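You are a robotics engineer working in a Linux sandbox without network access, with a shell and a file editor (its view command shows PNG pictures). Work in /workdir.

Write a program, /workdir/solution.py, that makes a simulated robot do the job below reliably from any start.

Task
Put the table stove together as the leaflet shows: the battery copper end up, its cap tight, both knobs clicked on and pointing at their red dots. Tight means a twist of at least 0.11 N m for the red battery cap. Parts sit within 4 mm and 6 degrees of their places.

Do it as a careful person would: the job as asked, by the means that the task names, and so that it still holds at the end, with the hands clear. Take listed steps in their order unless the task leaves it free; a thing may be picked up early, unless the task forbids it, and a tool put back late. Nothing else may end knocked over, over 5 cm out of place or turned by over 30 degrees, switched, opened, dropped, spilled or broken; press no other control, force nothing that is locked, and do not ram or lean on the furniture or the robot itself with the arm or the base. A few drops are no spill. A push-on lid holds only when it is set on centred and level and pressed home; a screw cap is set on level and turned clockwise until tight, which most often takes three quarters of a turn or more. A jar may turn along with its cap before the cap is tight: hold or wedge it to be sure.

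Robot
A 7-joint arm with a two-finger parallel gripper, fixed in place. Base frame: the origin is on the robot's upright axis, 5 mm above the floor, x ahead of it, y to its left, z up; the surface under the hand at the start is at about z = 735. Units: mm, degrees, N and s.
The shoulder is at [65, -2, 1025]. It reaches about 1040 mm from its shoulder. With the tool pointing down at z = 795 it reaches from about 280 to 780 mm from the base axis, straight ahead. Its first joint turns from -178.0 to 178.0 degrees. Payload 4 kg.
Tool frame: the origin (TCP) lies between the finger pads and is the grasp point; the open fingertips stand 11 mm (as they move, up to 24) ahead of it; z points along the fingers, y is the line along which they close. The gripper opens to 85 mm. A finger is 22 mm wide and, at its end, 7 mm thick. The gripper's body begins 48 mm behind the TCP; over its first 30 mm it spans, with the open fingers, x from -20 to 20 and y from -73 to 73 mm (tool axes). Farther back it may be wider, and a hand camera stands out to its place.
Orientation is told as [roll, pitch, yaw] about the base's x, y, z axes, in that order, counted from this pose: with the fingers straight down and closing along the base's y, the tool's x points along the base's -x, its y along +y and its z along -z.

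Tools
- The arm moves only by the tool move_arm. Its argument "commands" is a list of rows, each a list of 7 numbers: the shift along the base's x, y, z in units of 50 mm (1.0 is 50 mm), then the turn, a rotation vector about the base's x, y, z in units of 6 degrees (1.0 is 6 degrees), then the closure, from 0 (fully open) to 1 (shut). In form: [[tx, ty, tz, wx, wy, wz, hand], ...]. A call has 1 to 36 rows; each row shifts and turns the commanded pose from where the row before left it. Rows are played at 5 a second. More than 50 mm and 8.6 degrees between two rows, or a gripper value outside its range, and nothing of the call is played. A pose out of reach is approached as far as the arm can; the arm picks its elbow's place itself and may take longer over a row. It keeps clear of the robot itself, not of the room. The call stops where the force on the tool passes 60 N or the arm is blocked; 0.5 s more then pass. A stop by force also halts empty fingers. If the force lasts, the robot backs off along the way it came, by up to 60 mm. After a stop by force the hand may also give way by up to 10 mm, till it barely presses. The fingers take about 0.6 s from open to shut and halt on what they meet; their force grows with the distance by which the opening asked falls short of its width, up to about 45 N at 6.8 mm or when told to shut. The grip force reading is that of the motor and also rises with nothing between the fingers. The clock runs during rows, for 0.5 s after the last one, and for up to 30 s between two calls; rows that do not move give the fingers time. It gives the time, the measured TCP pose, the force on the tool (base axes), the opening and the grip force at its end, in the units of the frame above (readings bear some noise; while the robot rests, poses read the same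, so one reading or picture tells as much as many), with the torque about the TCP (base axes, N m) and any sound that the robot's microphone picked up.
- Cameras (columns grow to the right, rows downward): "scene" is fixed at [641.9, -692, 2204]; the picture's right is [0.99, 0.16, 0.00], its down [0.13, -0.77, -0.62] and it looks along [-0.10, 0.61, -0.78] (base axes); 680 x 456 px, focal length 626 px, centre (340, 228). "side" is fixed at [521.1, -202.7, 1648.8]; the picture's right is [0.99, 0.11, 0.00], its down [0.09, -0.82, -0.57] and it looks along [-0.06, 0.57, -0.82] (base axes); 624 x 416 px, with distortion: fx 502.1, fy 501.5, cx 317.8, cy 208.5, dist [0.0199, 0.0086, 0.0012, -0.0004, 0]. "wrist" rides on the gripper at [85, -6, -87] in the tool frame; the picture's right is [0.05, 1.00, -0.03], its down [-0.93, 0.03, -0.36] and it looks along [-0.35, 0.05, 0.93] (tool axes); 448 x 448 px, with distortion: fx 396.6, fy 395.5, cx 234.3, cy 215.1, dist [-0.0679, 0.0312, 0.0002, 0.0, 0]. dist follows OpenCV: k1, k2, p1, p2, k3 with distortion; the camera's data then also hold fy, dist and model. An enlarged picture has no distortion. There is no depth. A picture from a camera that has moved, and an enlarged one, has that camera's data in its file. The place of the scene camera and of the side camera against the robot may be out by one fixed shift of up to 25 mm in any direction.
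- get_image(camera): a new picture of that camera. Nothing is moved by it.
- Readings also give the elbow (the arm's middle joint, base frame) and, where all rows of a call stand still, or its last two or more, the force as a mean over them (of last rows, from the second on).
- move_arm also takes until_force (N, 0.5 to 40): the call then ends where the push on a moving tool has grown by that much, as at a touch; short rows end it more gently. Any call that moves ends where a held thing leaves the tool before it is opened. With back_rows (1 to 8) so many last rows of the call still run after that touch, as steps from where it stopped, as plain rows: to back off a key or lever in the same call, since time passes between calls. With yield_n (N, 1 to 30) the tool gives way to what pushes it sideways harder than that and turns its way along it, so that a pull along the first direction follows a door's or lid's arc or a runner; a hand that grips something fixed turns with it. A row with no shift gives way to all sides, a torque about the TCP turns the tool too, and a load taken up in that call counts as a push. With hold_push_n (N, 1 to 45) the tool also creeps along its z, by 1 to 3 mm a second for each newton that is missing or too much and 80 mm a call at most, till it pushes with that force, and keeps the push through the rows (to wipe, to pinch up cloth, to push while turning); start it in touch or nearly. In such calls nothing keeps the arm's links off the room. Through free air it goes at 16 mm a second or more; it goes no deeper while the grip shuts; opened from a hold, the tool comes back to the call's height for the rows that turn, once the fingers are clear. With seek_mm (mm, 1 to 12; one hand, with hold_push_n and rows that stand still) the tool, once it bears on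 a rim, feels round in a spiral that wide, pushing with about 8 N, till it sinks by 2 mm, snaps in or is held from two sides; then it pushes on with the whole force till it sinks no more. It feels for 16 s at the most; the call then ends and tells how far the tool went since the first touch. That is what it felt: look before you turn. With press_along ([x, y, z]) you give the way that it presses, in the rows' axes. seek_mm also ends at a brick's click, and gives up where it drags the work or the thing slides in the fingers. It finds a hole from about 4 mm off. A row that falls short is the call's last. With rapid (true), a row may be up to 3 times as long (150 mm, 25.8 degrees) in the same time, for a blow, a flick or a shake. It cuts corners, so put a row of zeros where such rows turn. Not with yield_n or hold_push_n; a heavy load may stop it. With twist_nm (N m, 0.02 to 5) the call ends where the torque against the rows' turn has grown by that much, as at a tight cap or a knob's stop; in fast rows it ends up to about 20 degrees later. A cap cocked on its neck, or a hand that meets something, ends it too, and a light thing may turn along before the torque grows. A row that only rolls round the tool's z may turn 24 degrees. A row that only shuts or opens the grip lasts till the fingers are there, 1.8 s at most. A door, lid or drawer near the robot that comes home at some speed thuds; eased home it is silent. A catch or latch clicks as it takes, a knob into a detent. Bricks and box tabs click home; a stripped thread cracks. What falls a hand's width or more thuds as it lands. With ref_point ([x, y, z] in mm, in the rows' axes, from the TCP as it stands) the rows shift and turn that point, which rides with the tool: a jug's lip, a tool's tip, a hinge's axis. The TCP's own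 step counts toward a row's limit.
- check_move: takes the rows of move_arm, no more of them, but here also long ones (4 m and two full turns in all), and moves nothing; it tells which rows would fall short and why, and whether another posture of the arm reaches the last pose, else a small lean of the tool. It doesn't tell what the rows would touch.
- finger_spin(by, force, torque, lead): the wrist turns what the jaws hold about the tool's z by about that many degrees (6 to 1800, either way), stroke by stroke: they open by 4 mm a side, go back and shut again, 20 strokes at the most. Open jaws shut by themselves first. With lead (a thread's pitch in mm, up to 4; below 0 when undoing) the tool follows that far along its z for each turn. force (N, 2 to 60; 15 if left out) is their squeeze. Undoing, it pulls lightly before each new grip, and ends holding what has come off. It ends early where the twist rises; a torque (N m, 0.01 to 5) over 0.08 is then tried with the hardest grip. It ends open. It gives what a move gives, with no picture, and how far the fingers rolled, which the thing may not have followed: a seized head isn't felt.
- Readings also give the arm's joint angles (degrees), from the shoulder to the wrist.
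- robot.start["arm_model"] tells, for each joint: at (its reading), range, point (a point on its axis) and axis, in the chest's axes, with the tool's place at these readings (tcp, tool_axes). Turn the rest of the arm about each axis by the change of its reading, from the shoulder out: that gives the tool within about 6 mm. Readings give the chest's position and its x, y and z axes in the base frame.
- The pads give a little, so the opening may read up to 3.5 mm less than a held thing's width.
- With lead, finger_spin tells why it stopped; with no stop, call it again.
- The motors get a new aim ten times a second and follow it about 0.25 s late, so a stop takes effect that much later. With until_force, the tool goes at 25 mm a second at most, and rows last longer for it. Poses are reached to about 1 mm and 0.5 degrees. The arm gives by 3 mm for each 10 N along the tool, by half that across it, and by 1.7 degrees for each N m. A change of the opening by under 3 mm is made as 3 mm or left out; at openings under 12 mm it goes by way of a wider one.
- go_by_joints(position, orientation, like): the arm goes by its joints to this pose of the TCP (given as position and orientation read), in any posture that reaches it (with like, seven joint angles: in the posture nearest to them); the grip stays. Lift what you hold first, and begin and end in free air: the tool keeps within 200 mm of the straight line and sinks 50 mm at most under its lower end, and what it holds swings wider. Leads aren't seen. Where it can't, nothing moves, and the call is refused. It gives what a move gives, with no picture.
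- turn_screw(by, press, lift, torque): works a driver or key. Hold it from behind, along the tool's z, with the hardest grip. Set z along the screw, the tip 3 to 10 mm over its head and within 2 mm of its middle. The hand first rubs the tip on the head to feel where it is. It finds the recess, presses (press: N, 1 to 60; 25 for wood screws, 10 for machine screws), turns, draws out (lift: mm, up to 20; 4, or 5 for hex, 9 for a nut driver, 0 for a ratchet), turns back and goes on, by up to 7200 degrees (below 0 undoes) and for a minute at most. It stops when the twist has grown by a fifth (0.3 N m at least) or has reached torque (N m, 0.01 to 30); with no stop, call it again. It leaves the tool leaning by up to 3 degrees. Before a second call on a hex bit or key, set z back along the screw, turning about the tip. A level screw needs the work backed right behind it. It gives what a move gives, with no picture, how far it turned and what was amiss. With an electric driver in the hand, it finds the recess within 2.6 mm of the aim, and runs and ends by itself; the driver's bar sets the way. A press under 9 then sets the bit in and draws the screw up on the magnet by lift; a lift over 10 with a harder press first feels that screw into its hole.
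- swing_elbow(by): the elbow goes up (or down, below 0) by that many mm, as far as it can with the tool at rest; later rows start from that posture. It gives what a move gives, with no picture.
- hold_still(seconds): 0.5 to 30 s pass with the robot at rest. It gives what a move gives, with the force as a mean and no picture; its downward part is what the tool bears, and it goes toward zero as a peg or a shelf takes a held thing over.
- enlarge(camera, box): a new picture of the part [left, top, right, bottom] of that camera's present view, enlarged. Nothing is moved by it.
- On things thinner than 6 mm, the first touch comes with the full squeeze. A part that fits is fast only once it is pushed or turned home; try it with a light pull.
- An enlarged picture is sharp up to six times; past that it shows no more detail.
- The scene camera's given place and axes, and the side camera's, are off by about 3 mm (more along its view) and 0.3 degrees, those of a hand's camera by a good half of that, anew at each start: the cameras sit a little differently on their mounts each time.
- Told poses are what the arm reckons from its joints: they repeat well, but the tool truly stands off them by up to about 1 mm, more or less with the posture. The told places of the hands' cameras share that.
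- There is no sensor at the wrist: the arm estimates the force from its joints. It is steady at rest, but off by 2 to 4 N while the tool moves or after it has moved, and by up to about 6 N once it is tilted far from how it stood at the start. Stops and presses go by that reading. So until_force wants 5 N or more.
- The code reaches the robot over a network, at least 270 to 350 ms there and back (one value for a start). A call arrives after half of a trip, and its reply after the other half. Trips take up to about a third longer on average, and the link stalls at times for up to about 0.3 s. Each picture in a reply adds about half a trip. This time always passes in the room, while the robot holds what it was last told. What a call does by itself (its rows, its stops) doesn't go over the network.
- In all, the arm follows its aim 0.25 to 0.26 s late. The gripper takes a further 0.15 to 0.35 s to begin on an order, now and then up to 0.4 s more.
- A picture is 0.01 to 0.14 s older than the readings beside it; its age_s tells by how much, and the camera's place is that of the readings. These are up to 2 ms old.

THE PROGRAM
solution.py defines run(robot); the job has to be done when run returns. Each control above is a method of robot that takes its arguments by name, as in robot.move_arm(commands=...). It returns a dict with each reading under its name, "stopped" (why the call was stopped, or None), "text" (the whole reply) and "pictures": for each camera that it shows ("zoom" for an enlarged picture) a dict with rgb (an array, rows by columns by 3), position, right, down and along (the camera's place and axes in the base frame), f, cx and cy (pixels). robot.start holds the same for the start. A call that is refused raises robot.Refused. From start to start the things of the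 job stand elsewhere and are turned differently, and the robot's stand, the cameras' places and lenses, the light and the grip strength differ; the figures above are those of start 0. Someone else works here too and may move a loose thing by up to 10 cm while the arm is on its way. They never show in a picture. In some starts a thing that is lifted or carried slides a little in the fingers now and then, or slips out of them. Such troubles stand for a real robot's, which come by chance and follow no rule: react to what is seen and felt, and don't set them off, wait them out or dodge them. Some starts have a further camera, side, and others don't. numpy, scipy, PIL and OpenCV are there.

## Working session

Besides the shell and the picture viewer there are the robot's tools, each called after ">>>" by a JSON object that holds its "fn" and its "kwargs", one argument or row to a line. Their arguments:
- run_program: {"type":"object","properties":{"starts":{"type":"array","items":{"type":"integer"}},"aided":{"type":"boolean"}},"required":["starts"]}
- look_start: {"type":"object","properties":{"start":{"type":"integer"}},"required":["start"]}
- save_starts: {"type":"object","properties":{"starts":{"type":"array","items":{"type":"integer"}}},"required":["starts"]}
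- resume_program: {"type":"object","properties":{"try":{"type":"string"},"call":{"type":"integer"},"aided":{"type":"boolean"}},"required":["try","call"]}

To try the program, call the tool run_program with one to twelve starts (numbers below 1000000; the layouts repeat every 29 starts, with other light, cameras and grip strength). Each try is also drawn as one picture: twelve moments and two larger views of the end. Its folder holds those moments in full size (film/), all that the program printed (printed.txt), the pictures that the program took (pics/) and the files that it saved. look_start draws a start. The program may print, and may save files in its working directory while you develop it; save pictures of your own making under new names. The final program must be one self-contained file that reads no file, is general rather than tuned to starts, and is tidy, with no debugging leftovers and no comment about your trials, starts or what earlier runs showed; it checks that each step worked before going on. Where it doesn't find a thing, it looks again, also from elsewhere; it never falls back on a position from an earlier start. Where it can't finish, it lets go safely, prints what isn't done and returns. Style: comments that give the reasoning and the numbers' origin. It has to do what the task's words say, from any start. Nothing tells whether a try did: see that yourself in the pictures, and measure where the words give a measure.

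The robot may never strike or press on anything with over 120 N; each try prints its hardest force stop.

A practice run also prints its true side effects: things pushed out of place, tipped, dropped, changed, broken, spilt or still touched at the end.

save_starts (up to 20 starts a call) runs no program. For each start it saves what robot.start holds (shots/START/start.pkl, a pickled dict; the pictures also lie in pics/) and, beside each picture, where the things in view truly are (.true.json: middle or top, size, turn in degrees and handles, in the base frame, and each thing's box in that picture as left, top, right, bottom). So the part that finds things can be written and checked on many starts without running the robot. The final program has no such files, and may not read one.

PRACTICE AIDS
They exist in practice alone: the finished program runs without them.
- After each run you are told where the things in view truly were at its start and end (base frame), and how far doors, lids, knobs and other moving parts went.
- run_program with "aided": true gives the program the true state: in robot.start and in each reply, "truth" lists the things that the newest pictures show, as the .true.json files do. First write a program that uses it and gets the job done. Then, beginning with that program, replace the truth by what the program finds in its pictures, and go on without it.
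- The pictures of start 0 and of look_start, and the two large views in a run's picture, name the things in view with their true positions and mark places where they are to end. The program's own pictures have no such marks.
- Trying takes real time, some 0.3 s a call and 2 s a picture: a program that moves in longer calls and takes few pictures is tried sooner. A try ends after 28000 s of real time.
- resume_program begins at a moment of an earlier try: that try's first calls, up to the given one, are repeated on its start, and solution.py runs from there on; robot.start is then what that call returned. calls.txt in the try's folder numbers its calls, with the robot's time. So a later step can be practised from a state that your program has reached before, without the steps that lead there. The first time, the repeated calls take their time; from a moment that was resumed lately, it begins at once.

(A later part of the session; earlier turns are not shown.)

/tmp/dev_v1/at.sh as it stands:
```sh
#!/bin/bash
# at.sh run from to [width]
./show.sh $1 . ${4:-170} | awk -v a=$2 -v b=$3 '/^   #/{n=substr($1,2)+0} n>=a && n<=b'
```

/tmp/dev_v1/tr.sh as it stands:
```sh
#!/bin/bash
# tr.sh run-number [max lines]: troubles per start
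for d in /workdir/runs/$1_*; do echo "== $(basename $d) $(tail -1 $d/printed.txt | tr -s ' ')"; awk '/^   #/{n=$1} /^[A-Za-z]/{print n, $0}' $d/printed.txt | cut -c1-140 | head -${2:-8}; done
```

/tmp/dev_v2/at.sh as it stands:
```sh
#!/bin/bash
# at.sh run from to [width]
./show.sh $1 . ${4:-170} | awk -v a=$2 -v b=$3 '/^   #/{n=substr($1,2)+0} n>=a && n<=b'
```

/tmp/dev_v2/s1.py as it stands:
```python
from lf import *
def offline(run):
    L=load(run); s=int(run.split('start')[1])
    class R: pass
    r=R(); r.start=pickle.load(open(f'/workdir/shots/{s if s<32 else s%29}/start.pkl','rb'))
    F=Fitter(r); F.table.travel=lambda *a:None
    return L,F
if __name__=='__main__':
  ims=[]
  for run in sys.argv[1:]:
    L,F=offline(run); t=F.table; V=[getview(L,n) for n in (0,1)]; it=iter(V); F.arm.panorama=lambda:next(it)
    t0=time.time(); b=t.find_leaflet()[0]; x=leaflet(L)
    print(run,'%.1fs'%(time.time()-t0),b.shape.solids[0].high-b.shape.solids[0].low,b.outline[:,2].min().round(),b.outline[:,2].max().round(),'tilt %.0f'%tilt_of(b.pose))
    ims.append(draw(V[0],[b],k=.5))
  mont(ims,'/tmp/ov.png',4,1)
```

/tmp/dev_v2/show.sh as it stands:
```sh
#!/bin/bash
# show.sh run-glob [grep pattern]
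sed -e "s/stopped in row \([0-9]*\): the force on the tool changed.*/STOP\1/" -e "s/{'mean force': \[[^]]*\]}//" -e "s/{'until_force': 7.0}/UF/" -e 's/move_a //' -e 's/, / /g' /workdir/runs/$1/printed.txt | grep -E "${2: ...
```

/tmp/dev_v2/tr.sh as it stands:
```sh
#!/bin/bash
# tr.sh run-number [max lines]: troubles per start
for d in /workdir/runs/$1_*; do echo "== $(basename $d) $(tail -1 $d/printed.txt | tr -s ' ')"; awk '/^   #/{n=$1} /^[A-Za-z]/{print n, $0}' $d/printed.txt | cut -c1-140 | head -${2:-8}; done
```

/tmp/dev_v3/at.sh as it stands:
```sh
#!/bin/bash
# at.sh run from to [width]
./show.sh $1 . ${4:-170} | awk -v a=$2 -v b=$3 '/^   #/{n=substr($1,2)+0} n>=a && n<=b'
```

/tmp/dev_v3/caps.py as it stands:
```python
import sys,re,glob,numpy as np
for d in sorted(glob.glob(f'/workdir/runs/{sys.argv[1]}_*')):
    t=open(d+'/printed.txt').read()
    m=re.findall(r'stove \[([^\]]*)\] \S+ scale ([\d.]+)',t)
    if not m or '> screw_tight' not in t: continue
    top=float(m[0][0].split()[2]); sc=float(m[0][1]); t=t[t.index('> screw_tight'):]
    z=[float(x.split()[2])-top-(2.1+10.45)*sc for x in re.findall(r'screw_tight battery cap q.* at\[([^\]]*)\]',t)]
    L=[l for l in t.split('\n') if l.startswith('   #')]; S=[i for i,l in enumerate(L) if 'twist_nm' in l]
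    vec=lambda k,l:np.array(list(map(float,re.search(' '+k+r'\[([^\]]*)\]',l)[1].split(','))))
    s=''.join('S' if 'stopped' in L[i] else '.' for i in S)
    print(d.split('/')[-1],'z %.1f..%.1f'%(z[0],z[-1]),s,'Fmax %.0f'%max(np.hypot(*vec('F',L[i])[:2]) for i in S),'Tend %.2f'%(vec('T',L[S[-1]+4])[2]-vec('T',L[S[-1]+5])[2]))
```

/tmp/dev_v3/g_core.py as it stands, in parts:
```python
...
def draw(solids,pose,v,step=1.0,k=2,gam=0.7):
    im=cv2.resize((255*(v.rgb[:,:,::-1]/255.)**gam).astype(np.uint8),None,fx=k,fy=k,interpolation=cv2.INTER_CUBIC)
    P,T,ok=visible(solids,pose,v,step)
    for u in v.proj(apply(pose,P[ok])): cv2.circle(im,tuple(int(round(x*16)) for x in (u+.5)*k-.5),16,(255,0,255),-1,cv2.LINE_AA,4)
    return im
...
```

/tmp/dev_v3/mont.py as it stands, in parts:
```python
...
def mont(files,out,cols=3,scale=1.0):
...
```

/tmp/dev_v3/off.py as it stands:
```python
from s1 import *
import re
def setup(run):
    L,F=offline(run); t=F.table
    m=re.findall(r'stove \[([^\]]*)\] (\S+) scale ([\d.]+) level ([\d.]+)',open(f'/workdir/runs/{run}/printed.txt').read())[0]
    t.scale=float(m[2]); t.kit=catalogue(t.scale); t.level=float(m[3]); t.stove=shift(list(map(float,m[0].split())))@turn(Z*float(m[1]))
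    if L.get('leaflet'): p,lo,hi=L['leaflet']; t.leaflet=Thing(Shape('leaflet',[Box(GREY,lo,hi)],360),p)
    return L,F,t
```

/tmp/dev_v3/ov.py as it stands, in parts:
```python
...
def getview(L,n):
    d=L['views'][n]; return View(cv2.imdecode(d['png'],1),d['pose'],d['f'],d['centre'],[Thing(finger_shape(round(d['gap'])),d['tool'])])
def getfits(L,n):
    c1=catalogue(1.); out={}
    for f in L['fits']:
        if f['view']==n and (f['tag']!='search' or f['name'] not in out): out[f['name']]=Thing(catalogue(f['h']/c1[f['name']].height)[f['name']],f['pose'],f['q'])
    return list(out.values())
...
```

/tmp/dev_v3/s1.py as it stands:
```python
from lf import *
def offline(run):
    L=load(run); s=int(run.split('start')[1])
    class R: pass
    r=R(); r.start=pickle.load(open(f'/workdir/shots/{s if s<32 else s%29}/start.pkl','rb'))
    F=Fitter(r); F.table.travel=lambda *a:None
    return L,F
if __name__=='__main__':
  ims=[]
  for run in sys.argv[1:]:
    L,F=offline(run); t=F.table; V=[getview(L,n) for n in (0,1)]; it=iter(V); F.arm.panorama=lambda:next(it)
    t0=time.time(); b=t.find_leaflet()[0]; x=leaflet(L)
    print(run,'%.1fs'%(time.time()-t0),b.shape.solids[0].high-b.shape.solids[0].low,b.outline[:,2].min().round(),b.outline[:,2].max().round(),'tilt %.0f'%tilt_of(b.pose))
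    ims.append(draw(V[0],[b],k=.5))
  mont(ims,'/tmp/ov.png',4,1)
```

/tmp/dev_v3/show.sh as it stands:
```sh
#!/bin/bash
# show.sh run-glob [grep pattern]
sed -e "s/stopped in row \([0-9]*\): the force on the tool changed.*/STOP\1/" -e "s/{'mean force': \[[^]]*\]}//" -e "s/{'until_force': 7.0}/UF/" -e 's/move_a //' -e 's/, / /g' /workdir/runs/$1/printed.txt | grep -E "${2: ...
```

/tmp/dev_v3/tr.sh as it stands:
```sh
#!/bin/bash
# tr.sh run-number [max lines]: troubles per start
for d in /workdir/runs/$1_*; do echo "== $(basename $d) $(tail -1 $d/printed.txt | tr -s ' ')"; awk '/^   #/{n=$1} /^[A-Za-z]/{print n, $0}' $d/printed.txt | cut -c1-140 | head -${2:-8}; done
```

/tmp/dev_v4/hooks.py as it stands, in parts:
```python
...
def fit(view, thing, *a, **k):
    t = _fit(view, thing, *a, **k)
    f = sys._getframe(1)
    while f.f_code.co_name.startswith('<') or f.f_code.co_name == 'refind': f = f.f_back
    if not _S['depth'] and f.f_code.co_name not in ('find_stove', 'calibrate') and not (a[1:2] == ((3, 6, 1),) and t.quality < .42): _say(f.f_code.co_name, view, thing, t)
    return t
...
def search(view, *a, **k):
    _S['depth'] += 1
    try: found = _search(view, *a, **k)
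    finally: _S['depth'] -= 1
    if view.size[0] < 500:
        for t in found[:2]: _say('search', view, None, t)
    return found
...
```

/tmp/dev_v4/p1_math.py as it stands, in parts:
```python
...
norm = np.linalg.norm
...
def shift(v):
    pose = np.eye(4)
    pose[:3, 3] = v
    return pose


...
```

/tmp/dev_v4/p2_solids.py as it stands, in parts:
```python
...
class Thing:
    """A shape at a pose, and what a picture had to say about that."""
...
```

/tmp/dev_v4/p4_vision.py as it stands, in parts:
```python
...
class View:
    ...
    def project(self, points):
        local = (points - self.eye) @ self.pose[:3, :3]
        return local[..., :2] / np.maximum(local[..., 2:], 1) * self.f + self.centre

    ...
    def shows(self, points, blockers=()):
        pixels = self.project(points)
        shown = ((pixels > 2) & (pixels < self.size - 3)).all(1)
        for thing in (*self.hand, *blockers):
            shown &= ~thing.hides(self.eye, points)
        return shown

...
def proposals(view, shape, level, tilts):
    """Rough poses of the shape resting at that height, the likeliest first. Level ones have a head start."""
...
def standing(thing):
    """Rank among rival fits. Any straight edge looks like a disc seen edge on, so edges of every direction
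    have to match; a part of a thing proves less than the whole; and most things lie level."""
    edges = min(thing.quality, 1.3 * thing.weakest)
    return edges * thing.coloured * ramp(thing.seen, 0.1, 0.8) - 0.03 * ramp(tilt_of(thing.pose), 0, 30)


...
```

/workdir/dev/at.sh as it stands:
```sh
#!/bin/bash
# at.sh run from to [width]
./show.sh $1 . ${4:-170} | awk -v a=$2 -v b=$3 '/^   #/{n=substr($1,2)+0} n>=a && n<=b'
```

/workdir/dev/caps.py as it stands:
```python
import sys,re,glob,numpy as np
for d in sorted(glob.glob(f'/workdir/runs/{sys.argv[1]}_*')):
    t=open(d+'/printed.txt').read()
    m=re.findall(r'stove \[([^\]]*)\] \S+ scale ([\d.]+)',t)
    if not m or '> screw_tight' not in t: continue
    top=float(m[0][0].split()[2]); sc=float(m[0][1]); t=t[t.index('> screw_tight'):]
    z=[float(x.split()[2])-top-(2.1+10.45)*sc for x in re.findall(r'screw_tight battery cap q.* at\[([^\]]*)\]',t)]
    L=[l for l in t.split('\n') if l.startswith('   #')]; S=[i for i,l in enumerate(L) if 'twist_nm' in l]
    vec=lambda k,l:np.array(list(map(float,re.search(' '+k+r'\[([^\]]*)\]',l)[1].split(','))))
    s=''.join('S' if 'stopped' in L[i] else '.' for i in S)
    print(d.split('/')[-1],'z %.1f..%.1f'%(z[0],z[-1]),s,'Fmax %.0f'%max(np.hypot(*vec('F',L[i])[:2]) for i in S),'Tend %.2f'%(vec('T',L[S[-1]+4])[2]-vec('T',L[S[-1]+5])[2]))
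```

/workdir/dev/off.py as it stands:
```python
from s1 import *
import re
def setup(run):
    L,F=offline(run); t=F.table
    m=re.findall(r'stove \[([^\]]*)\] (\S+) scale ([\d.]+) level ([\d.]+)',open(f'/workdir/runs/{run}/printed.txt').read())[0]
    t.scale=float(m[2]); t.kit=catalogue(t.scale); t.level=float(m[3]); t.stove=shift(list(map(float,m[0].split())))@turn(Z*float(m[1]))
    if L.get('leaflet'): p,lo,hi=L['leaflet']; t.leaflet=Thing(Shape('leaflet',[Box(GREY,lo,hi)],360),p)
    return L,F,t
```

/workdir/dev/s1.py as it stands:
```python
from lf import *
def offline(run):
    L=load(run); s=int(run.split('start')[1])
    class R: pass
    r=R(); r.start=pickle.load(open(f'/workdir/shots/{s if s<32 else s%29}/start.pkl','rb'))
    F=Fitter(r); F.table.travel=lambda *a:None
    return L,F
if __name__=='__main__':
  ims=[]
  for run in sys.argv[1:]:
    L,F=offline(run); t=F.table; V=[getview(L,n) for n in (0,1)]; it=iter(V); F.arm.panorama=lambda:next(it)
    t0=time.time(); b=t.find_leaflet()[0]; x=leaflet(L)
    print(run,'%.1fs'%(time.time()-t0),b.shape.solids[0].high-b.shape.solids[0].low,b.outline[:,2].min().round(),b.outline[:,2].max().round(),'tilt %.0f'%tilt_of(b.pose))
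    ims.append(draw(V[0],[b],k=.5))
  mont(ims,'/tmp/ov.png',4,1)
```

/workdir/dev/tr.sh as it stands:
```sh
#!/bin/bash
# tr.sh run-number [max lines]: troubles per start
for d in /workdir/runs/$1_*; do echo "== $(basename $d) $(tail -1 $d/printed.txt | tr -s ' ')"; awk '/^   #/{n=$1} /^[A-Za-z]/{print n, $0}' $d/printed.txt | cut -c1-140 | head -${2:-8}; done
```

>>> {"fn": "run_program", "kwargs": {
  "starts": [100,101,102,103,104,105,106,107],
  "aided": true
}}

```text
start 100: the program ran to its end; ended at 813 s after 403 calls; force stops 0; side effects: none; picture: runs/022_start100/film.png
truly, at the start (base frame, mm): table stove middle [526.0, 257.0, 790.0], turned -139.0 degrees; drip bowl middle [179.0, 463.0, 766.0], turned 94.0 degrees; large burner head middle [509.0, 590.0, 758.0], turned -10.0 degrees; large flame ring middle [303.0, 381.0, 765.0], turned 38.0 degrees; large burner lid middle [385.0, 401.0, 766.0], turned 101.0 degrees; iron pot stand middle [342.0, 579.0, 787.0], turned 118.0 degrees; drip bowl middle [768.0, -107.0, 766.0], turned -40.0 degrees; small burner head middle [771.0, 134.0, 768.0], turned 49.0 degrees; small flame ring middle [606.0, 12.0, 765.0], turned -50.0 degrees; small burner lid middle [631.0, 88.0, 766.0], turned 145.0 degrees; iron pot stand middle [890.0, 56.0, 784.0], turned 129.0 degrees; battery middle [628.0, -76.0, 783.0], turned -120.0 degrees; stove knob middle [639.0, -137.0, 771.0], turned -165.0 degrees; stove knob middle [535.0, -52.0, 768.0], turned -119.0 degrees; red battery cap middle [278.0, 328.0, 769.0], turned 86.0 degrees; green draining board middle [303.0, 472.0, 754.0], turned -44.0 degrees
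truly, at the end (base frame, mm): table stove middle [526.0, 257.0, 790.0], turned -139.0 degrees; drip bowl middle [487.0, 185.0, 816.0], turned 47.0 degrees; large burner head middle [603.0, 285.0, 828.0], turned -27.0 degrees; large flame ring middle [603.0, 285.0, 838.0], turned 19.0 degrees; large burner lid middle [603.0, 285.0, 845.0], turned 82.0 degrees; iron pot stand middle [487.0, 186.0, 837.0], turned 41.0 degrees; drip bowl middle [603.0, 285.0, 816.0], turned 0.0 degrees; small burner head middle [488.0, 185.0, 828.0], turned 60.0 degrees; small flame ring middle [489.0, 185.0, 838.0], turned -38.0 degrees; small burner lid middle [489.0, 185.0, 845.0], turned 156.0 degrees; iron pot stand middle [603.0, 286.0, 837.0], turned 131.0 degrees; battery middle [384.0, 235.0, 804.0], turned -80.0 degrees; stove knob middle [437.0, 291.0, 822.0], turned -139.0 degrees; stove knob middle [505.0, 350.0, 822.0], turned -138.0 degrees; red battery cap middle [384.0, 235.0, 822.0], turned -142.0 degrees; grey draining board middle [704.0, 3.0, 754.0], turned -53.0 degrees
                                                                                                                                                                                                                                                                                                                                                                                                                                                                                                                                                                                                                                                                                                                                                                                                                                                                                                                                                                                                                                                                                                                                                                                                                                                                                                                                                          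                                                                                                                                                                                                                                                                                                                                                                                                                                                                                                                                                                                                                                                                                                                                                                                                                                                                                                                                                                                                                                                                                                                                                                                                  
 END calls 403 t 812.8 cpu 182 mem 355

start 101: the program ran to its end; ended at 720 s after 385 calls; force stops 0; side effects: none; picture: runs/022_start101/film.png
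truly, at the start (base frame, mm): table stove middle [447.0, 359.0, 780.0], turned -44.0 degrees; drip bowl middle [76.0, 545.0, 756.0], turned -81.0 degrees; large burner head middle [427.0, 629.0, 758.0], turned -130.0 degrees; large flame ring middle [331.0, 544.0, 755.0], turned -175.0 degrees; large burner lid middle [247.0, 519.0, 756.0], turned 66.0 degrees; iron pot stand middle [284.0, 790.0, 774.0], turned -167.0 degrees; drip bowl middle [696.0, 72.0, 756.0], turned 171.0 degrees; small burner head middle [700.0, 380.0, 753.0], turned 145.0 degrees; small flame ring middle [630.0, 250.0, 755.0], turned -160.0 degrees; small burner lid middle [587.0, 146.0, 756.0], turned -151.0 degrees; iron pot stand middle [808.0, 189.0, 778.0], turned -89.0 degrees; battery middle [645.0, 136.0, 774.0], turned -152.0 degrees; stove knob middle [143.0, 417.0, 762.0], turned 99.0 degrees; stove knob middle [655.0, -10.0, 762.0], turned -108.0 degrees; red battery cap middle [529.0, 60.0, 760.0], turned 136.0 degrees; green draining board middle [215.0, 581.0, 744.0], turned -40.0 degrees
truly, at the end (base frame, mm): table stove middle [447.0, 359.0, 780.0], turned -44.0 degrees; drip bowl middle [412.0, 433.0, 807.0], turned -94.0 degrees; large burner head middle [412.0, 433.0, 819.0], turned -145.0 degrees; large flame ring middle [413.0, 434.0, 829.0], turned 171.0 degrees; large burner lid middle [412.0, 434.0, 836.0], turned 53.0 degrees; iron pot stand middle [412.0, 433.0, 828.0], turned 136.0 degrees; drip bowl middle [523.0, 327.0, 807.0], turned -175.0 degrees; small burner head middle [523.0, 327.0, 819.0], turned 130.0 degrees; small flame ring middle [524.0, 327.0, 829.0], turned -143.0 degrees; small burner lid middle [524.0, 328.0, 836.0], turned -135.0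 degrees; iron pot stand middle [523.0, 328.0, 828.0], turned -43.0 degrees; battery middle [483.0, 219.0, 795.0], turned -136.0 degrees; stove knob middle [355.0, 330.0, 813.0], turned -44.0 degrees; stove knob middle [421.0, 266.0, 813.0], turned -43.0 degrees; red battery cap middle [482.0, 219.0, 813.0], turned -138.0 degrees; grey draining board middle [684.0, 138.0, 744.0], turned -45.0 degrees
                                                                                                                                                                                                                                                                                                                                                                                                                                                                                                                                                                                                                                                                                                                                                                                                                                                                                                                                                                                                                                                                                                                                                                                                                                                                                                                                                                                                                                                                                                                                                                                                                                                                                                                                                                                                                                                                                                                                                                                                                                                                            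                                                                                                                                                                                                                                                                                                                                                                                                                                                                                 
 END calls 385 t 720.0 cpu 71 mem 354

start 102: the program ran to its end; ended at 734 s after 376 calls; force stops 0; side effects: none; picture: runs/022_start102/film.png
truly, at the start (base frame, mm): table stove middle [236.0, 450.0, 775.0], turned -121.0 degrees; drip bowl middle [-152.0, 517.0, 750.0], turned 75.0 degrees; large burner head middle [162.0, 668.0, 752.0], turned 155.0 degrees; large flame ring middle [66.0, 577.0, 749.0], turned 8.0 degrees; large burner lid middle [-4.0, 548.0, 750.0], turned 38.0 degrees; iron pot stand middle [26.0, 730.0, 772.0], turned -10.0 degrees; drip bowl middle [634.0, 200.0, 749.0], turned 101.0 degrees; small burner head middle [537.0, 498.0, 743.0], turned -8.0 degrees; small flame ring middle [491.0, 305.0, 749.0], turned -38.0 degrees; small burner lid middle [430.0, 365.0, 750.0], turned -172.0 degrees; iron pot stand middle [632.0, 390.0, 772.0], turned -128.0 degrees; battery middle [474.0, 187.0, 768.0], turned -12.0 degrees; stove knob middle [10.0, 391.0, 751.0], turned 120.0 degrees; stove knob middle [363.0, 269.0, 755.0], turned 151.0 degrees; red battery cap middle [498.0, 122.0, 754.0], turned -94.0 degrees; grey draining board middle [518.0, 279.0, 738.0], turned -31.0 degrees
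truly, at the end (base frame, mm): table stove middle [236.0, 450.0, 775.0], turned -121.0 degrees; drip bowl middle [223.0, 369.0, 802.0], turned 14.0 degrees; large burner head middle [302.0, 501.0, 814.0], turned 126.0 degrees; large flame ring middle [302.0, 501.0, 824.0], turned -23.0 degrees; large burner lid middle [303.0, 501.0, 831.0], turned 7.0 degrees; iron pot stand middle [222.0, 368.0, 823.0], turned -31.0 degrees; drip bowl middle [301.0, 500.0, 802.0], turned 157.0 degrees; small burner head middle [222.0, 368.0, 814.0], turned 21.0 degrees; small flame ring middle [222.0, 369.0, 824.0], turned -9.0 degrees; small burner lid middle [222.0, 369.0, 831.0], turned -143.0 degrees; iron pot stand middle [301.0, 500.0, 823.0], turned -121.0 degrees; battery middle [106.0, 384.0, 789.0], turned 44.0 degrees; stove knob middle [187.0, 533.0, 808.0], turned -121.0 degrees; stove knob middle [139.0, 454.0, 808.0], turned -121.0 degrees; red battery cap middle [107.0, 384.0, 807.0], turned 86.0 degrees; grey draining board middle [518.0, 279.0, 738.0], turned -31.0 degrees
                                                                                                                                                                                                                                                                                                                                                                                                                                                                                                                                                                                                                                                                                                                                                                                                                                                                                                                                                                                                                                                                                                                                                                                                                                                                                                                                                       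                                                                                                                                                                                                                                                                                                                                                                                                                                                                                                                                                                                                                                                                                                                                                                                                                                                                                                                                                                                                                                                                                                                                                                                                      
 END calls 376 t 733.9 cpu 77 mem 352

start 103: the program ran to its end; ended at 707 s after 389 calls; force stops 0; side effects: none; picture: runs/022_start103/film.png
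truly, at the start (base frame, mm): table stove middle [509.0, 403.0, 791.0], turned 37.0 degrees; drip bowl middle [182.0, 632.0, 766.0], turned -146.0 degrees; large burner head middle [365.0, 603.0, 768.0], turned 65.0 degrees; large flame ring middle [301.0, 530.0, 765.0], turned 144.0 degrees; large burner lid middle [450.0, 631.0, 766.0], turned -9.0 degrees; iron pot stand middle [336.0, 726.0, 788.0], turned 33.0 degrees; drip bowl middle [698.0, 32.0, 766.0], turned 101.0 degrees; small burner head middle [715.0, 278.0, 768.0], turned 43.0 degrees; small flame ring middle [606.0, 52.0, 765.0], turned -31.0 degrees; small burner lid middle [615.0, -39.0, 766.0], turned -16.0 degrees; iron pot stand middle [844.0, 165.0, 788.0], turned 46.0 degrees; battery middle [534.0, 105.0, 784.0], turned -13.0 degrees; stove knob middle [243.0, 438.0, 772.0], turned 15.0 degrees; stove knob middle [654.0, 122.0, 772.0], turned 33.0 degrees; red battery cap middle [496.0, 131.0, 770.0], turned 14.0 degrees; green draining board middle [292.0, 621.0, 754.0], turned -49.0 degrees
truly, at the end (base frame, mm): table stove middle [509.0, 403.0, 791.0], turned 37.0 degrees; drip bowl middle [429.0, 379.0, 818.0], turned 162.0 degrees; large burner head middle [429.0, 380.0, 830.0], turned 41.0 degrees; large flame ring middle [430.0, 380.0, 841.0], turned 122.0 degrees; large burner lid middle [430.0, 380.0, 848.0], turned -32.0 degrees; iron pot stand middle [429.0, 380.0, 840.0], turned 37.0 degrees; drip bowl middle [554.0, 473.0, 818.0], turned 137.0 degrees; small burner head middle [553.0, 474.0, 830.0], turned 51.0 degrees; small flame ring middle [553.0, 473.0, 841.0], turned 6.0 degrees; small burner lid middle [554.0, 474.0, 848.0], turned 21.0 degrees; iron pot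 stand middle [553.0, 474.0, 840.0], turned 37.0 degrees; battery middle [656.0, 416.0, 806.0], turned 26.0 degrees; stove knob middle [598.0, 363.0, 824.0], turned 37.0 degrees; stove knob middle [524.0, 306.0, 824.0], turned 37.0 degrees; red battery cap middle [655.0, 416.0, 824.0], turned 68.0 degrees; table stove leaflet middle [702.0, 675.0, 876.0], turned -61.0 degrees
                                                                                                                                                                                                                                                                                                                                                                                                                                                                                                                                                                                                                                                                                                                                                                                                                                                                                                                                                                                                                                                                                                                                                                                                                                                                                                                                                                                                                                                                                                                                                                                                                                                                                                                                                                                                                                                                                                                                                                                                                                                                                                     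                                                                                                                                                                                                                                                                                                                                                                                                                                                        
 END calls 389 t 706.6 cpu 63 mem 352

start 104: the program ran to its end; ended at 851 s after 455 calls; force stops 0; side effects: none; picture: runs/022_start104/film.png
truly, at the start (base frame, mm): table stove middle [372.0, 346.0, 771.0], turned -136.0 degrees; drip bowl middle [47.0, 574.0, 749.0], turned 102.0 degrees; large burner head middle [282.0, 586.0, 751.0], turned 26.0 degrees; large flame ring middle [226.0, 523.0, 748.0], turned -36.0 degrees; large burner lid middle [376.0, 658.0, 749.0], turned -114.0 degrees; iron pot stand middle [303.0, 751.0, 769.0], turned 155.0 degrees; drip bowl middle [617.0, 57.0, 749.0], turned -27.0 degrees; small burner head middle [565.0, 262.0, 751.0], turned 103.0 degrees; small flame ring middle [545.0, 123.0, 748.0], turned -112.0 degrees; small burner lid middle [630.0, 255.0, 749.0], turned -143.0 degrees; iron pot stand middle [729.0, 207.0, 769.0], turned -159.0 degrees; battery middle [546.0, 28.0, 765.0], turned 23.0 degrees; stove knob middle [130.0, 381.0, 743.0], turned -166.0 degrees; stove knob middle [460.0, 65.0, 754.0], turned -32.0 degrees; red battery cap middle [564.0, -24.0, 752.0], turned -160.0 degrees; green draining board middle [216.0, 609.0, 737.0], turned -52.0 degrees
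truly, at the end (base frame, mm): table stove middle [372.0, 346.0, 771.0], turned -136.0 degrees; drip bowl middle [339.0, 274.0, 796.0], turned 25.0 degrees; large burner head middle [444.0, 377.0, 808.0], turned 11.0 degrees; large flame ring middle [443.0, 378.0, 817.0], turned -52.0 degrees; large burner lid middle [444.0, 378.0, 824.0], turned -129.0 degrees; iron pot stand middle [339.0, 274.0, 817.0], turned 134.0 degrees; drip bowl middle [444.0, 377.0, 796.0], turned 15.0 degrees; small burner head middle [340.0, 275.0, 808.0], turned 119.0 degrees; small flame ring middle [340.0, 276.0, 817.0], turned -68.0 degrees; small burner lid middle [340.0, 276.0, 824.0], turned -130.0 degrees; iron pot stand middle [444.0, 378.0, 817.0], turned -136.0 degrees; battery middle [238.0, 317.0, 785.0], turned 73.0 degrees; stove knob middle [284.0, 373.0, 802.0], turned -136.0 degrees; stove knob middle [347.0, 434.0, 802.0], turned -136.0 degrees; red battery cap middle [237.0, 317.0, 802.0], turned 52.0 degrees; grey draining board middle [617.0, 140.0, 737.0], turned -41.0 degrees
                                                                                                                                                                                                                                                                                                                                                                                                                                                                                                                                                                                                                                                                                                                                                                                                                                                                                                                                                                                                                                                                                                                                                                                                                                                                                                                                                    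                                                                                                                                                                                                                                                                                                                                                                                                                                                                                                                                                                                                                                                                                                                                                                                                                                                                                                                                                                                                                                                                                                                                                                                                        
 END calls 455 t 851.1 cpu 228 mem 351

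start 105: the program ran to its end; ended at 765 s after 400 calls; force stops 0; side effects: none; picture: runs/022_start105/film.png
truly, at the start (base frame, mm): table stove middle [360.0, 459.0, 780.0], turned -30.0 degrees; drip bowl middle [-50.0, 511.0, 756.0], turned -179.0 degrees; large burner head middle [176.0, 542.0, 758.0], turned -44.0 degrees; large flame ring middle [172.0, 626.0, 755.0], turned -65.0 degrees; large burner lid middle [236.0, 697.0, 756.0], turned 84.0 degrees; iron pot stand middle [119.0, 736.0, 777.0], turned 80.0 degrees; drip bowl middle [683.0, 238.0, 756.0], turned 96.0 degrees; small burner head middle [658.0, 497.0, 749.0], turned 13.0 degrees; small flame ring middle [603.0, 268.0, 755.0], turned 127.0 degrees; small burner lid middle [544.0, 165.0, 756.0], turned -88.0 degrees; iron pot stand middle [769.0, 394.0, 777.0], turned 40.0 degrees; battery middle [654.0, 115.0, 773.0], turned 163.0 degrees; stove knob middle [91.0, 462.0, 761.0], turned -135.0 degrees; stove knob middle [517.0, 222.0, 761.0], turned -94.0 degrees; red battery cap middle [669.0, 99.0, 760.0], turned 87.0 degrees
truly, at the end (base frame, mm): table stove middle [360.0, 459.0, 780.0], turned -30.0 degrees; drip bowl middle [309.0, 521.0, 806.0], turned 153.0 degrees; large burner head middle [310.0, 522.0, 818.0], turned -43.0 degrees; large flame ring middle [310.0, 522.0, 828.0], turned -94.0 degrees; large burner lid middle [309.0, 522.0, 835.0], turned 84.0 degrees; iron pot stand middle [310.0, 521.0, 827.0], turned 60.0 degrees; drip bowl middle [439.0, 448.0, 806.0], turned 125.0 degrees; small burner head middle [440.0, 448.0, 818.0], turned 14.0 degrees; small flame ring middle [440.0, 448.0, 828.0], turned 157.0 degrees; small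 burner lid middle [440.0, 448.0, 835.0], turned -54.0 degrees; iron pot stand middle [439.0, 448.0, 827.0], turned 60.0 degrees; battery middle [427.0, 336.0, 795.0], turned -171.0 degrees; stove knob middle [281.0, 410.0, 812.0], turned -30.0 degrees; stove knob middle [358.0, 366.0, 812.0], turned -30.0 degrees; red battery cap middle [427.0, 335.0, 812.0], turned -78.0 degrees; table stove leaflet middle [598.0, 716.0, 863.0], turned -34.0 degrees
                                                                                                                                                                                                                                                                                                                                                                                                                                                                                                                                                                                                                                                                                                                                                                                                                                                                                                                                                                                                                                                                                                                                                                                                                                                                                                                                                                                                                                                                                                                                                                                                                                                                                                                                                                                                                                                                                                                                                                                                                        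                                                                                                                                                                                                                                                                                                                                                                                                                                                                                                                                     
 END calls 400 t 765.2 cpu 67 mem 350

start 106: the program ran to its end; ended at 847 s after 443 calls; force stops 0; side effects: none; picture: runs/022_start106/film.png
truly, at the start (base frame, mm): table stove middle [329.0, 408.0, 788.0], turned -43.0 degrees; drip bowl middle [-85.0, 620.0, 764.0], turned 174.0 degrees; large burner head middle [318.0, 708.0, 756.0], turned 50.0 degrees; large flame ring middle [159.0, 595.0, 763.0], turned -154.0 degrees; large burner lid middle [97.0, 571.0, 764.0], turned -121.0 degrees; iron pot stand middle [146.0, 758.0, 785.0], turned -1.0 degrees; drip bowl middle [574.0, 149.0, 764.0], turned 112.0 degrees; small burner head middle [673.0, 369.0, 761.0], turned 139.0 degrees; small flame ring middle [516.0, 214.0, 763.0], turned -86.0 degrees; small burner lid middle [382.0, 149.0, 764.0], turned 35.0 degrees; iron pot stand middle [736.0, 267.0, 785.0], turned 151.0 degrees; battery middle [449.0, 107.0, 781.0], turned -134.0 degrees; stove knob middle [86.0, 466.0, 769.0], turned 152.0 degrees; stove knob middle [622.0, 77.0, 769.0], turned -157.0 degrees; red battery cap middle [447.0, 165.0, 768.0], turned -113.0 degrees; green draining board middle [68.0, 630.0, 752.0], turned -41.0 degrees
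truly, at the end (base frame, mm): table stove middle [329.0, 408.0, 788.0], turned -43.0 degrees; drip bowl middle [293.0, 482.0, 815.0], turned 131.0 degrees; large burner head middle [293.0, 481.0, 826.0], turned 37.0 degrees; large flame ring middle [294.0, 482.0, 836.0], turned -166.0 degrees; large burner lid middle [294.0, 482.0, 843.0], turned -134.0 degrees; iron pot stand middle [293.0, 482.0, 835.0], turned -43.0 degrees; drip bowl middle [405.0, 378.0, 815.0], turned 129.0 degrees; small burner head middle [405.0, 379.0, 826.0], turned 172.0 degrees; small flame ring middle [405.0, 379.0, 836.0], turned -69.0 degrees; small burner lid middle [406.0, 379.0, 843.0], turned 170.0 degrees; iron pot stand middle [404.0, 379.0, 835.0], turned 137.0 degrees; battery middle [367.0, 270.0, 802.0], turned -86.0 degrees; stove knob middle [239.0, 378.0, 821.0], turned -43.0 degrees; stove knob middle [306.0, 316.0, 821.0], turned -43.0 degrees; red battery cap middle [367.0, 270.0, 820.0], turned 89.0 degrees; table stove leaflet middle [610.0, 609.0, 873.0], turned -44.0 degrees
                                                                                                                                                                                                                                                                                                                                                                                                                                                                                                                                                                                                                                                                                                                                                                                                                                                                                                                                                                                                                                                                                                                                                                                                                                                                                                                                                     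                                                                                                                                                                                                                                                                                                                                                                                                                                                                                                                                                                                                                                                                                                                                                                                                                                                                                                                                                                                                                                                                                                                                                                                                        
 END calls 443 t 846.4 cpu 92 mem 352

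start 107: the program ran to its end; ended at 795 s after 406 calls; force stops 0; side effects: none; picture: runs/022_start107/film.png
truly, at the start (base frame, mm): table stove middle [351.0, 463.0, 783.0], turned -38.0 degrees; drip bowl middle [-35.0, 671.0, 759.0], turned 162.0 degrees; large burner head middle [261.0, 817.0, 752.0], turned -50.0 degrees; large flame ring middle [110.0, 577.0, 758.0], turned 98.0 degrees; large burner lid middle [223.0, 624.0, 759.0], turned 98.0 degrees; iron pot stand middle [117.0, 762.0, 780.0], turned -126.0 degrees; drip bowl middle [679.0, 216.0, 759.0], turned 145.0 degrees; small burner head middle [606.0, 493.0, 761.0], turned -169.0 degrees; small flame ring middle [558.0, 282.0, 758.0], turned -14.0 degrees; small burner lid middle [598.0, 377.0, 759.0], turned 141.0 degrees; iron pot stand middle [813.0, 430.0, 777.0], turned -114.0 degrees; battery middle [604.0, 228.0, 776.0], turned 179.0 degrees; stove knob middle [98.0, 476.0, 764.0], turned -94.0 degrees; stove knob middle [479.0, 217.0, 764.0], turned 151.0 degrees; red battery cap middle [633.0, 133.0, 763.0], turned 70.0 degrees; green draining board middle [115.0, 651.0, 748.0], turned -37.0 degrees
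truly, at the end (base frame, mm): table stove middle [351.0, 463.0, 783.0], turned -38.0 degrees; drip bowl middle [311.0, 532.0, 809.0], turned 96.0 degrees; large burner head middle [311.0, 531.0, 820.0], turned -24.0 degrees; large flame ring middle [311.0, 532.0, 830.0], turned 89.0 degrees; large burner lid middle [311.0, 532.0, 837.0], turned 89.0 degrees; iron pot stand middle [310.0, 533.0, 829.0], turned -127.0 degrees; drip bowl middle [427.0, 440.0, 809.0], turned -164.0 degrees; small burner head middle [428.0, 440.0, 820.0], turned -175.0 degrees; small flame ring middle [429.0, 440.0, 830.0], turned 7.0 degrees; small burner lid middle [429.0, 441.0, 837.0], turned 163.0 degrees; iron pot stand middle [427.0, 441.0, 829.0], turned -128.0 degrees; battery middle [399.0, 332.0, 797.0], turned -161.0 degrees; stove knob middle [266.0, 426.0, 815.0], turned -38.0 degrees; stove knob middle [336.0, 371.0, 815.0], turned -38.0 degrees; red battery cap middle [399.0, 331.0, 814.0], turned 13.0 degrees; table stove leaflet middle [576.0, 729.0, 870.0], turned -42.0 degrees
                                                                                                                                                                                                                                                                                                                                                                                                                                                                                                                                                                                                                                                                                                                                                                                                                                                                                                                                                                                                                                                                                                                                                                                                                                                                                                                                                      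                                                                                                                                                                                                                                                                                                                                                                                                                                                                                                                                                                                                                                                                                                                                                                                                                                                                                                                                                                                                                                                                                                                                                                                                       
 END calls 406 t 794.6 cpu 70 mem 351
```

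```bash
cd /workdir/dev; ./tr.sh 022 | cut -c1-200; python3 caps.py 022; grep -hE "leant|blocked|robot's body" ../runs/022*/printed.txt | cut -c1-260 | head; grep -c "seek_mm" ../runs/022*/printed.txt; grep -E "^  [0-9]+ parts" ../runs/022*/printed.txt | cut -c1-70
```

```text
== 022_start100  END calls 403 t 812.8 cpu 182 mem 355
#139 small flame ring: the small flame ring didn't come up
#401 The stove is put together.
== 022_start101  END calls 385 t 720.0 cpu 71 mem 354
#383 The stove is put together.
== 022_start102  END calls 376 t 733.9 cpu 77 mem 352
#374 The stove is put together.
== 022_start103  END calls 389 t 706.6 cpu 63 mem 352
#387 The stove is put together.
== 022_start104  END calls 455 t 851.1 cpu 228 mem 351
#283 battery: the hand can't get at the battery
#314 battery: the battery wasn't found
#453 The stove is put together.
== 022_start105  END calls 400 t 765.2 cpu 67 mem 350
#398 The stove is put together.
== 022_start106  END calls 443 t 846.4 cpu 92 mem 352
#105 small burner head: the arm stopped in row 4: the held thing left the tool; the commanded pose is now the measured one
#190 small burner lid: the arm stopped in row 8: the held thing left the tool; the commanded pose is now the measured one
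#207 small burner lid: the arm stopped in row 9: the held thing left the tool; the commanded pose is now the measured one
#441 The stove is put together.
== 022_start107  END calls 406 t 794.6 cpu 70 mem 351
#404 The stove is put together.
022_start100 z 6.7..0.0 ..............SS Fmax 4 Tend 0.38
022_start101 z 5.6..0.1 ...........SS Fmax 3 Tend 0.40
022_start102 z 5.0..0.1 ..........SSS Fmax 6 Tend 0.33
022_start103 z 5.6..0.2 ...........SSS Fmax 5 Tend 0.19
022_start104 z 4.8..-0.2 ..........SS Fmax 3 Tend 0.23
022_start105 z 7.4..0.3 .............SSSS Fmax 5 Tend 0.41
022_start106 z 6.6..0.2 .............SSSS Fmax 5 Tend 0.52
022_start107 z 5.9..-0.3 ............SSS Fmax 3 Tend 0.34
../runs/022_start100/printed.txt:0
../runs/022_start101/printed.txt:1
../runs/022_start102/printed.txt:0
../runs/022_start103/printed.txt:0
../runs/022_start104/printed.txt:0
../runs/022_start105/printed.txt:1
../runs/022_start106/printed.txt:0
../runs/022_start107/printed.txt:1
../runs/022_start100/printed.txt:  14 parts 125.1s [('small burner lid
../runs/022_start101/printed.txt:  14 parts 14.4s [('small burner lid'
../runs/022_start102/printed.txt:  14 parts 13.2s [('small burner lid'
../runs/022_start103/printed.txt:  14 parts 13.1s [('small burner lid'
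../runs/022_start104/printed.txt:  13 parts 139.4s [('small burner lid
../runs/022_start104/printed.txt:  2 parts 6.4s [('battery cap', [562.
../runs/022_start105/printed.txt:  14 parts 13.6s [('small burner lid'
../runs/022_start106/printed.txt:  14 parts 16.1s [('drip bowl', [571.
../runs/022_start107/printed.txt:  14 parts 14.8s [('small burner lid'
```

```bash
cd /workdir/dev; grep -hE "^  [0-9]+ parts" ../runs/022_start10[04]/printed.txt | cut -c1-900; ./at.sh 022_start100 130 150 190 | grep -v search; echo;  ./at.sh 022_start104 275 284 190;  ./at.sh 022_start104 315 365 190 | grep -E "plan|battery"|head -12
```

```text
  14 parts 125.1s [('small burner lid', [628.0, 87.0, 768.0], 0.99, 3), ('large burner lid', [383.0, 400.0, 762.0], 0.98, 13), ('drip bowl', [765.0, -108.0, 763.0], 0.92, 0), ('small flame ring', [604.0, 8.0, 753.0], 0.91, 12), ('large flame ring', [301.0, 378.0, 756.0], 0.87, 10), ('drip bowl', [178.0, 461.0, 763.0], 0.82, 0), ('small burner head', [769.0, 132.0, 763.0], 0.75, 0), ('pot stand', [889.0, 54.0, 780.0], 0.7, 7), ('large burner head', [509.0, 588.0, 758.0], 0.7, 3), ('battery cap', [275.0, 326.0, 764.0], 0.68, 1), ('battery', [626.0, -83.0, 770.0], 0.68, 0), ('pot stand', [341.0, 578.0, 785.0], 0.64, 0), ('knob', [635.0, -138.0, 768.0], 0.64, 5), ('knob', [531.0, -52.0, 763.0], 0.75, 33)]
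  13 parts 139.4s [('small burner lid', [629.0, 254.0, 752.0], 0.99, 5), ('small flame ring', [542.0, 123.0, 739.0], 0.93, 7), ('large flame ring', [225.0, 522.0, 743.0], 0.92, 5), ('large burner lid', [376.0, 656.0, 749.0], 0.9, 2), ('drip bowl', [615.0, 56.0, 748.0], 0.88, 0), ('small burner head', [564.0, 261.0, 745.0], 0.83, 2), ('large burner head', [281.0, 586.0, 746.0], 0.79, 4), ('drip bowl', [46.0, 573.0, 745.0], 0.74, 1), ('pot stand', [729.0, 206.0, 767.0], 0.71, 0), ('pot stand', [303.0, 752.0, 766.0], 0.7, 1), ('knob', [457.0, 64.0, 750.0], 0.6, 1), ('battery cap', [561.0, -28.0, 739.0], 0.57, 9), ('knob', [130.0, 381.0, 743.0], 0.74, 126)]
  2 parts 6.4s [('battery cap', [562.0, -26.0, 749.0], 0.59, 1), ('battery', [543.0, 27.0, 754.0], 0.36, 1)]
   #131 256.0 n10  p[614.7 38.2 918.9] o[0.0 0.0 -120.3] F[-0.8 0.7 0.7] T[-0.04 -0.11 -0.03] g66.8/0.0 j[ 8 67 60]  
   #132 257.5 n1  p[614.7 37.7 918.9] o[0.0 0.0 -120.3] F[-0.9 0.5 0.5] T[-0.03 -0.12 -0.02] g85.2/0.0 j[ 8 67 60]  
  v41 measure_part small flame ring q0.93 s1.00 c0.8 at[604.7  11.  763.5] tilt 0.2 d[0.3 0.7 1.4] [ 0.8  0.1 -0. ] err[-1.3 -1.  -1.5] truetilt 0
> plan  #134
  plan 0.8s ('cost 0.00' 'width 43.0' 'lean pick 0 drop 0' array([-0.  -0.  25.1]))
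   #135 262.5 n7  p[605.2 11.1 827.9] o[-0.2 -0.1 -119.8] F[-0.7 0.2 -0.4] T[0.09 -0.17 0.04] g55.2/0.2 j[ 7 54 64]  
  v42 pick small flame ring q0.92 s1.00 c0.9 at[604.9  11.4 763.9] tilt 0.2 d[ 0.2  0.2 -0. ] [0.1 0.2 0. ] err[-1.1 -0.6 -1.1] truetilt 0
   #137 266.1 n3 UF p[604.7 11.4 783.2] o[0.0 0.1 -120.1] F[0.0 1.3 1.2] T[-0.11 -0.06 0.15] g55.2/0.2 j[ 6 48 64]  
   #138 268.2 n1  p[604.9 11.4 783.7] o[0.1 0.1 -120.1] F[-0.2 1.4 0.8] T[-0.12 -0.09 0.17] g42.8/41.7 j[ 6 48 64]  
   #139 270.2 n1 {'until_force': 14.0} p[604.9 11.2 803.5] o[0.1 0.1 -120.1] F[-1.4 -0.4 0.3] T[0.18 -0.22 -0.04] g32.0/0.1 j[ 8 50 64] stopped in row 1: the held thing left the tool; the co
small flame ring: the small flame ring didn't come up
   #140 271.7 n1  p[605.1 11.1 803.9] o[0.1 0.1 -120.1] F[-1.5 -0.5 0.1] T[0.18 -0.25 -0.04] g55.5/0.1 j[ 8 50 64]  
   #141 273.2 n3  p[604.1 11.1 849.5] o[0.2 0.2 -120.1] F[0.3 -0.5 -0.6] T[0.07 0.04 0.07] g55.5/0.1 j[ 8 56 64]  
   #142 275.4 n6  p[607.3 43.2 929.9] o[-0.1 -0.1 -105.0] F[-0.4 -0.4 -0.9] T[0.2 -0.04 0.07] g55.5/0.2 j[ 4 68 72]  
   #143 276.9 n1  p[607.2 43.1 929.6] o[-0.1 -0.1 -105.0] F[-0.4 -0.4 -1.0] T[0.19 -0.04 0.07] g85.2/0.0 j[ 4 68 72]  
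  v44 measure_part small flame ring q0.93 s1.00 c0.9 at[604.1  11.2 763.4] tilt 0.1 d[0.1 1.2 2.4] [ 1.1  0.4 -0. ] err[-0.9 -1.8 -1.6] truetilt 0
> plan  #145
  plan 0.9s ('cost 0.00' 'width 43.0' 'lean pick 0 drop 0' array([ 0.   0.  25.1]))
   #146 281.9 n7  p[604.3 11.6 827.9] o[-0.2 -0.1 -105.0] F[-0.5 0.4 0.2] T[0.04 -0.03 0.1] g55.2/0.1 j[ 4 53 77]  
  v45 pick small flame ring q0.94 s1.00 c0.9 at[604.1  11.7 763.8] tilt 0.2 d[-0.1  0.2 -0.1] [ 0.1  0.1 -0. ] err[-0.9 -1.3 -1.2] truetilt 0
   #148 285.5 n3 UF p[603.3 11.7 783.1] o[0.3 0.1 -105.0] F[-0.6 0.1 0.7] T[0.01 -0.04 0.17] g55.2/0.0 j[ 4 47 77]  
   #149 287.7 n1  p[603.4 11.7 783.4] o[0.3 0.1 -105.0] F[-0.7 0.0 0.6] T[0.02 -0.08 0.17] g42.0/42.1 j[ 4 47 77]  
   #150 289.4 n1 {'until_force': 14.0} p[603.0 11.8 803.5] o[0.3 0.1 -105.0] F[-0.8 -1.3 -1.1] T[0.31 -0.1 0.18] g42.0/41.4 j[ 4 49 77]  

   #275 541.0 n12 UF p[285.9 372.0 828.6] o[0.1 0.5 -45.9] F[1.5 -0.8 1.3] T[-0.01 0.27 0.24] g11.1/42.1 j[-11  41  68] STOP12
   #276 543.2 n7 {'hold_push_n': 20 'press_along': [0 0 -1]} p[286.1 372.0 828.3] o[0.1 0.5 -45.9] F[-0.5 -5.5 19.1] T[-0.09 0.39 0.26] g11.1/42.0 j[-11  41  67]  
   #277 545.4 n7 {'hold_push_n': 32 'press_along': [0 0 -1]} p[286.0 371.8 827.6] o[0.2 0.3 -45.8] F[-2.2 -8.0 32.5] T[-0.28 0.46 0.26] g11.1/42.2 j[-11  40  67]  {'heard': 'snap'}
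   #278 547.2 n1  p[286.0 371.8 827.5] o[0.1 0.4 -45.8] F[2.0 -0.9 1.1] T[0.08 0.27 0.23] g23.2/0.0 j[-11  40  67]  
   #279 548.4 n2  p[286.6 371.7 856.3] o[0.2 0.4 -45.8] F[2.5 -0.4 1.2] T[-0.03 0.33 -0.19] g23.2/0.0 j[-12  45  68]  
   #280 549.6 n2  p[285.7 371.1 872.2] o[0.2 0.3 -45.8] F[3.1 0.5 -1.4] T[-0.07 0.43 -0.14] g23.2/0.0 j[-13  48  68]  
  v84 see_seated knob q0.83 s1.00 c1.0 at[285.3 373.  802.7] tilt 0.3 d[ 0.2 -0.1 -0.1] [-0.1 -0.3  0.1] err[ 0.3 -0.   0.7] truetilt 0
> do battery #281
   #282 552.5 n7  p[412.7 418.2 944.9] o[-0.4 -0.1 -59.9] F[0.5 -1.7 0.4] T[0.05 0.06 0.1] g23.2/0.1 j[-9 71 66]  
   #283 554.4 n1  p[412.6 418.1 945.0] o[-0.4 -0.1 -59.9] F[0.5 -1.7 0.4] T[0.05 0.05 0.11] g85.3/0.0 j[-9 71 66]  
  v85 search battery q0.00 s0.00 c1.0 at[403.9  61.1 760.4] tilt 28.0  err[-142.1   33.1   -4.6] truetilt 0
  v85 search battery q0.40 s1.00 c0.8 at[480.2 241.6 742.4] tilt 102.1  err[-65.8 213.6 -22.6] truetilt 0
  v85 search battery q0.54 s0.17 c1.0 at[343.8 142.  748.2] tilt 100.7  err[-202.2  114.   -16.8] truetilt 0
  v85 search battery q0.42 s1.00 c0.4 at[440.1 419.6 827.1] tilt 39.6  err[-105.9  391.6   62.1] truetilt 0
  v85 search battery q0.26 s0.91 c0.5 at[360.  322.1 817.8] tilt 30.8  err[-186.   294.1   52.8] truetilt 0
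  v85 search battery q0.53 s1.00 c0.8 at[351.7 429.2 805.9] tilt 99.3  err[-194.3  401.2   40.9] truetilt 0
  v85 search battery q0.35 s1.00 c0.9 at[450.3 413.3 795.3] tilt 88.6  err[-95.7 385.3  30.3] truetilt 0
  v85 search battery q0.31 s1.00 c0.5 at[436.2 430.  842.9] tilt 30.2  err[-109.8  402.    77.9] truetilt 0
  v85 search battery q0.43 s0.80 c0.3 at[364.4 341.9 847.4] tilt 19.6  err[-181.6  313.9   82.4] truetilt 0
  v85 search battery q0.40 s1.00 c1.0 at[349.  317.3 821.3] tilt 84.4  err[-197.   289.3   56.3] truetilt 0
  v85 search battery q0.22 s1.00 c1.0 at[438.9 423.5 824.2] tilt 76.3  err[-107.1  395.5   59.2] truetilt 0
  v86 measure_part battery q0.48 s1.00 c1.0 at[450.2 411.8 795. ] tilt 79.2 d[-0.2 -1.5 -0.3] [-9.5  0.1 -3.5] err[-95.8 383.8  30. ] truetilt 0
  v86 search battery q0.48 s1.00 c1.0 at[450.2 411.8 795. ] tilt 79.1  err[-95.8 383.8  30. ] truetilt 0
> plan  #285
battery: the hand can't get at the battery
  2 parts 6.4s [('battery cap' [562.0 -26.0 749.0] 0.59 1) ('battery' [543.0 27.0 754.0] 0.36 1)]
  v112 search battery q0.77 s1.00 c1.0 at[541.4  29.1 758.9] tilt 0.4  err[-4.6  1.1 -6.1] truetilt 0
  v112 search battery q0.50 s0.79 c0.9 at[394.2 220.5 758.4] tilt 37.0  err[-151.8  192.5   -6.6] truetilt 0
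  v113 measure_part battery q0.95 s1.00 c1.0 at[544.6  28.5 764.5] tilt 0.3 d[ 3.2 -0.6  5.6] [ 0.4  0.4 -0. ] err[-1.4  0.5 -0.5] truetilt 0
  v113 search battery q0.95 s1.00 c1.0 at[544.6  28.5 764.6] tilt 0.3  err[-1.4  0.5 -0.4] truetilt 0
  v113 search battery q0.40 s1.00 c0.5 at[524.9  31.9 742.1] tilt 92.1  err[-21.1   3.9 -22.9] truetilt 0
> plan  #351
  plan 5.4s ('cost 0.00' 'width 13.1' 'lean pick 0 drop 0' array([-0.   0.  59.7]))
  v114 pick battery q0.92 s1.00 c1.0 at[544.6  28.5 764.9] tilt 0.3 d[-0.2  0.   0.1] [-0.   0.3  0. ] err[-1.4  0.5 -0.1] truetilt 0
  v115 see_held battery q0.68 s0.91 c0.6 at[236.3 315.4 869.8] tilt 0.2 d[-0.8 -0.8 -0.1] [ 0.2  0.2 -0. ] err[-1.7 -1.6 -1.2] truetilt 1
  v116 see_held battery q0.73 s0.89 c0.8 at[236.6 316.3 840.1] tilt 0.3 d[0.4 0.1 0.3] [ 0.3  0.  -0. ] err[-1.4 -1.7 -0.9] truetilt 1
  v117 see_seated battery q0.91 s0.45 c1.0 at[237.4 315.9 785.1] tilt 0.1 d[1.  0.1 0.3] [-0.1 -0.   0. ] err[-0.6 -1.1  0.1] truetilt 0
```

```bash
cd /workdir/dev; export OMP_NUM_THREADS=1 OPENBLAS_NUM_THREADS=1; cat > q8.py <<'E'
from off import *
run,name=sys.argv[1:3]; L,F,t=setup(run); ims=[]
for n in map(int,sys.argv[3:]):
    v=getview(L,n); x=[x for x in L['truth0'] if NAME.get(x['name'],x['name'])==name][0]
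    th=Thing(t.kit[name],shift(x['centre']-t.kit[name].middle))
    if v.shows(th.outline).mean()<.5: continue
    f=fit(v,th,(4,4,7),3)
    P=proposals(v,t.kit[name],t.level+5,[0]); S=search(v,t.kit[name],t.level+5,[0])
    print(n,'true',f'q{f.quality:.2f} w{f.weakest:.2f} c{f.coloured:.2f} st{standing(f):.2f}',f.middle-th.middle,[(round(norm(p.middle-th.middle)),round(p.quality,2)) for p in P[:5]],[((p.middle-th.middle).round(),round(p.quality,2),round(p.weakest,2),round(p.coloured,2)) for p in S[:2]])
    c=v.project(th.middle)*4
    for k in ([],[f]): ims.append(cv2.getRectSubPix(draw(v,k,k=4,label=False),(300,300),tuple(map(float,c))))
v=getview(L,86); ims+= [cv2.resize(draw(v,k,k=1,label=False),(300,300)) for k in ([],getfits(L,86)[:1])]
mont(ims,'/tmp/ov.png',4,1)
E
python3 q8.py 022_start104 battery 1 2 3 4
```

```text
4 true q0.31 w0.23 c0.95 st0.28 [-2.33 -0.92 -7.29] [(6, np.float64(0.43)), (5, np.float64(0.32)), (95, np.float64(0.28))] [(array([ -3.,  -1., -12.]), np.float64(0.33), np.float64(0.24), 0.97), (array([ 1., 98., -8.]), np.float64(0.36), np.float64(0.19), 0.36)]
```

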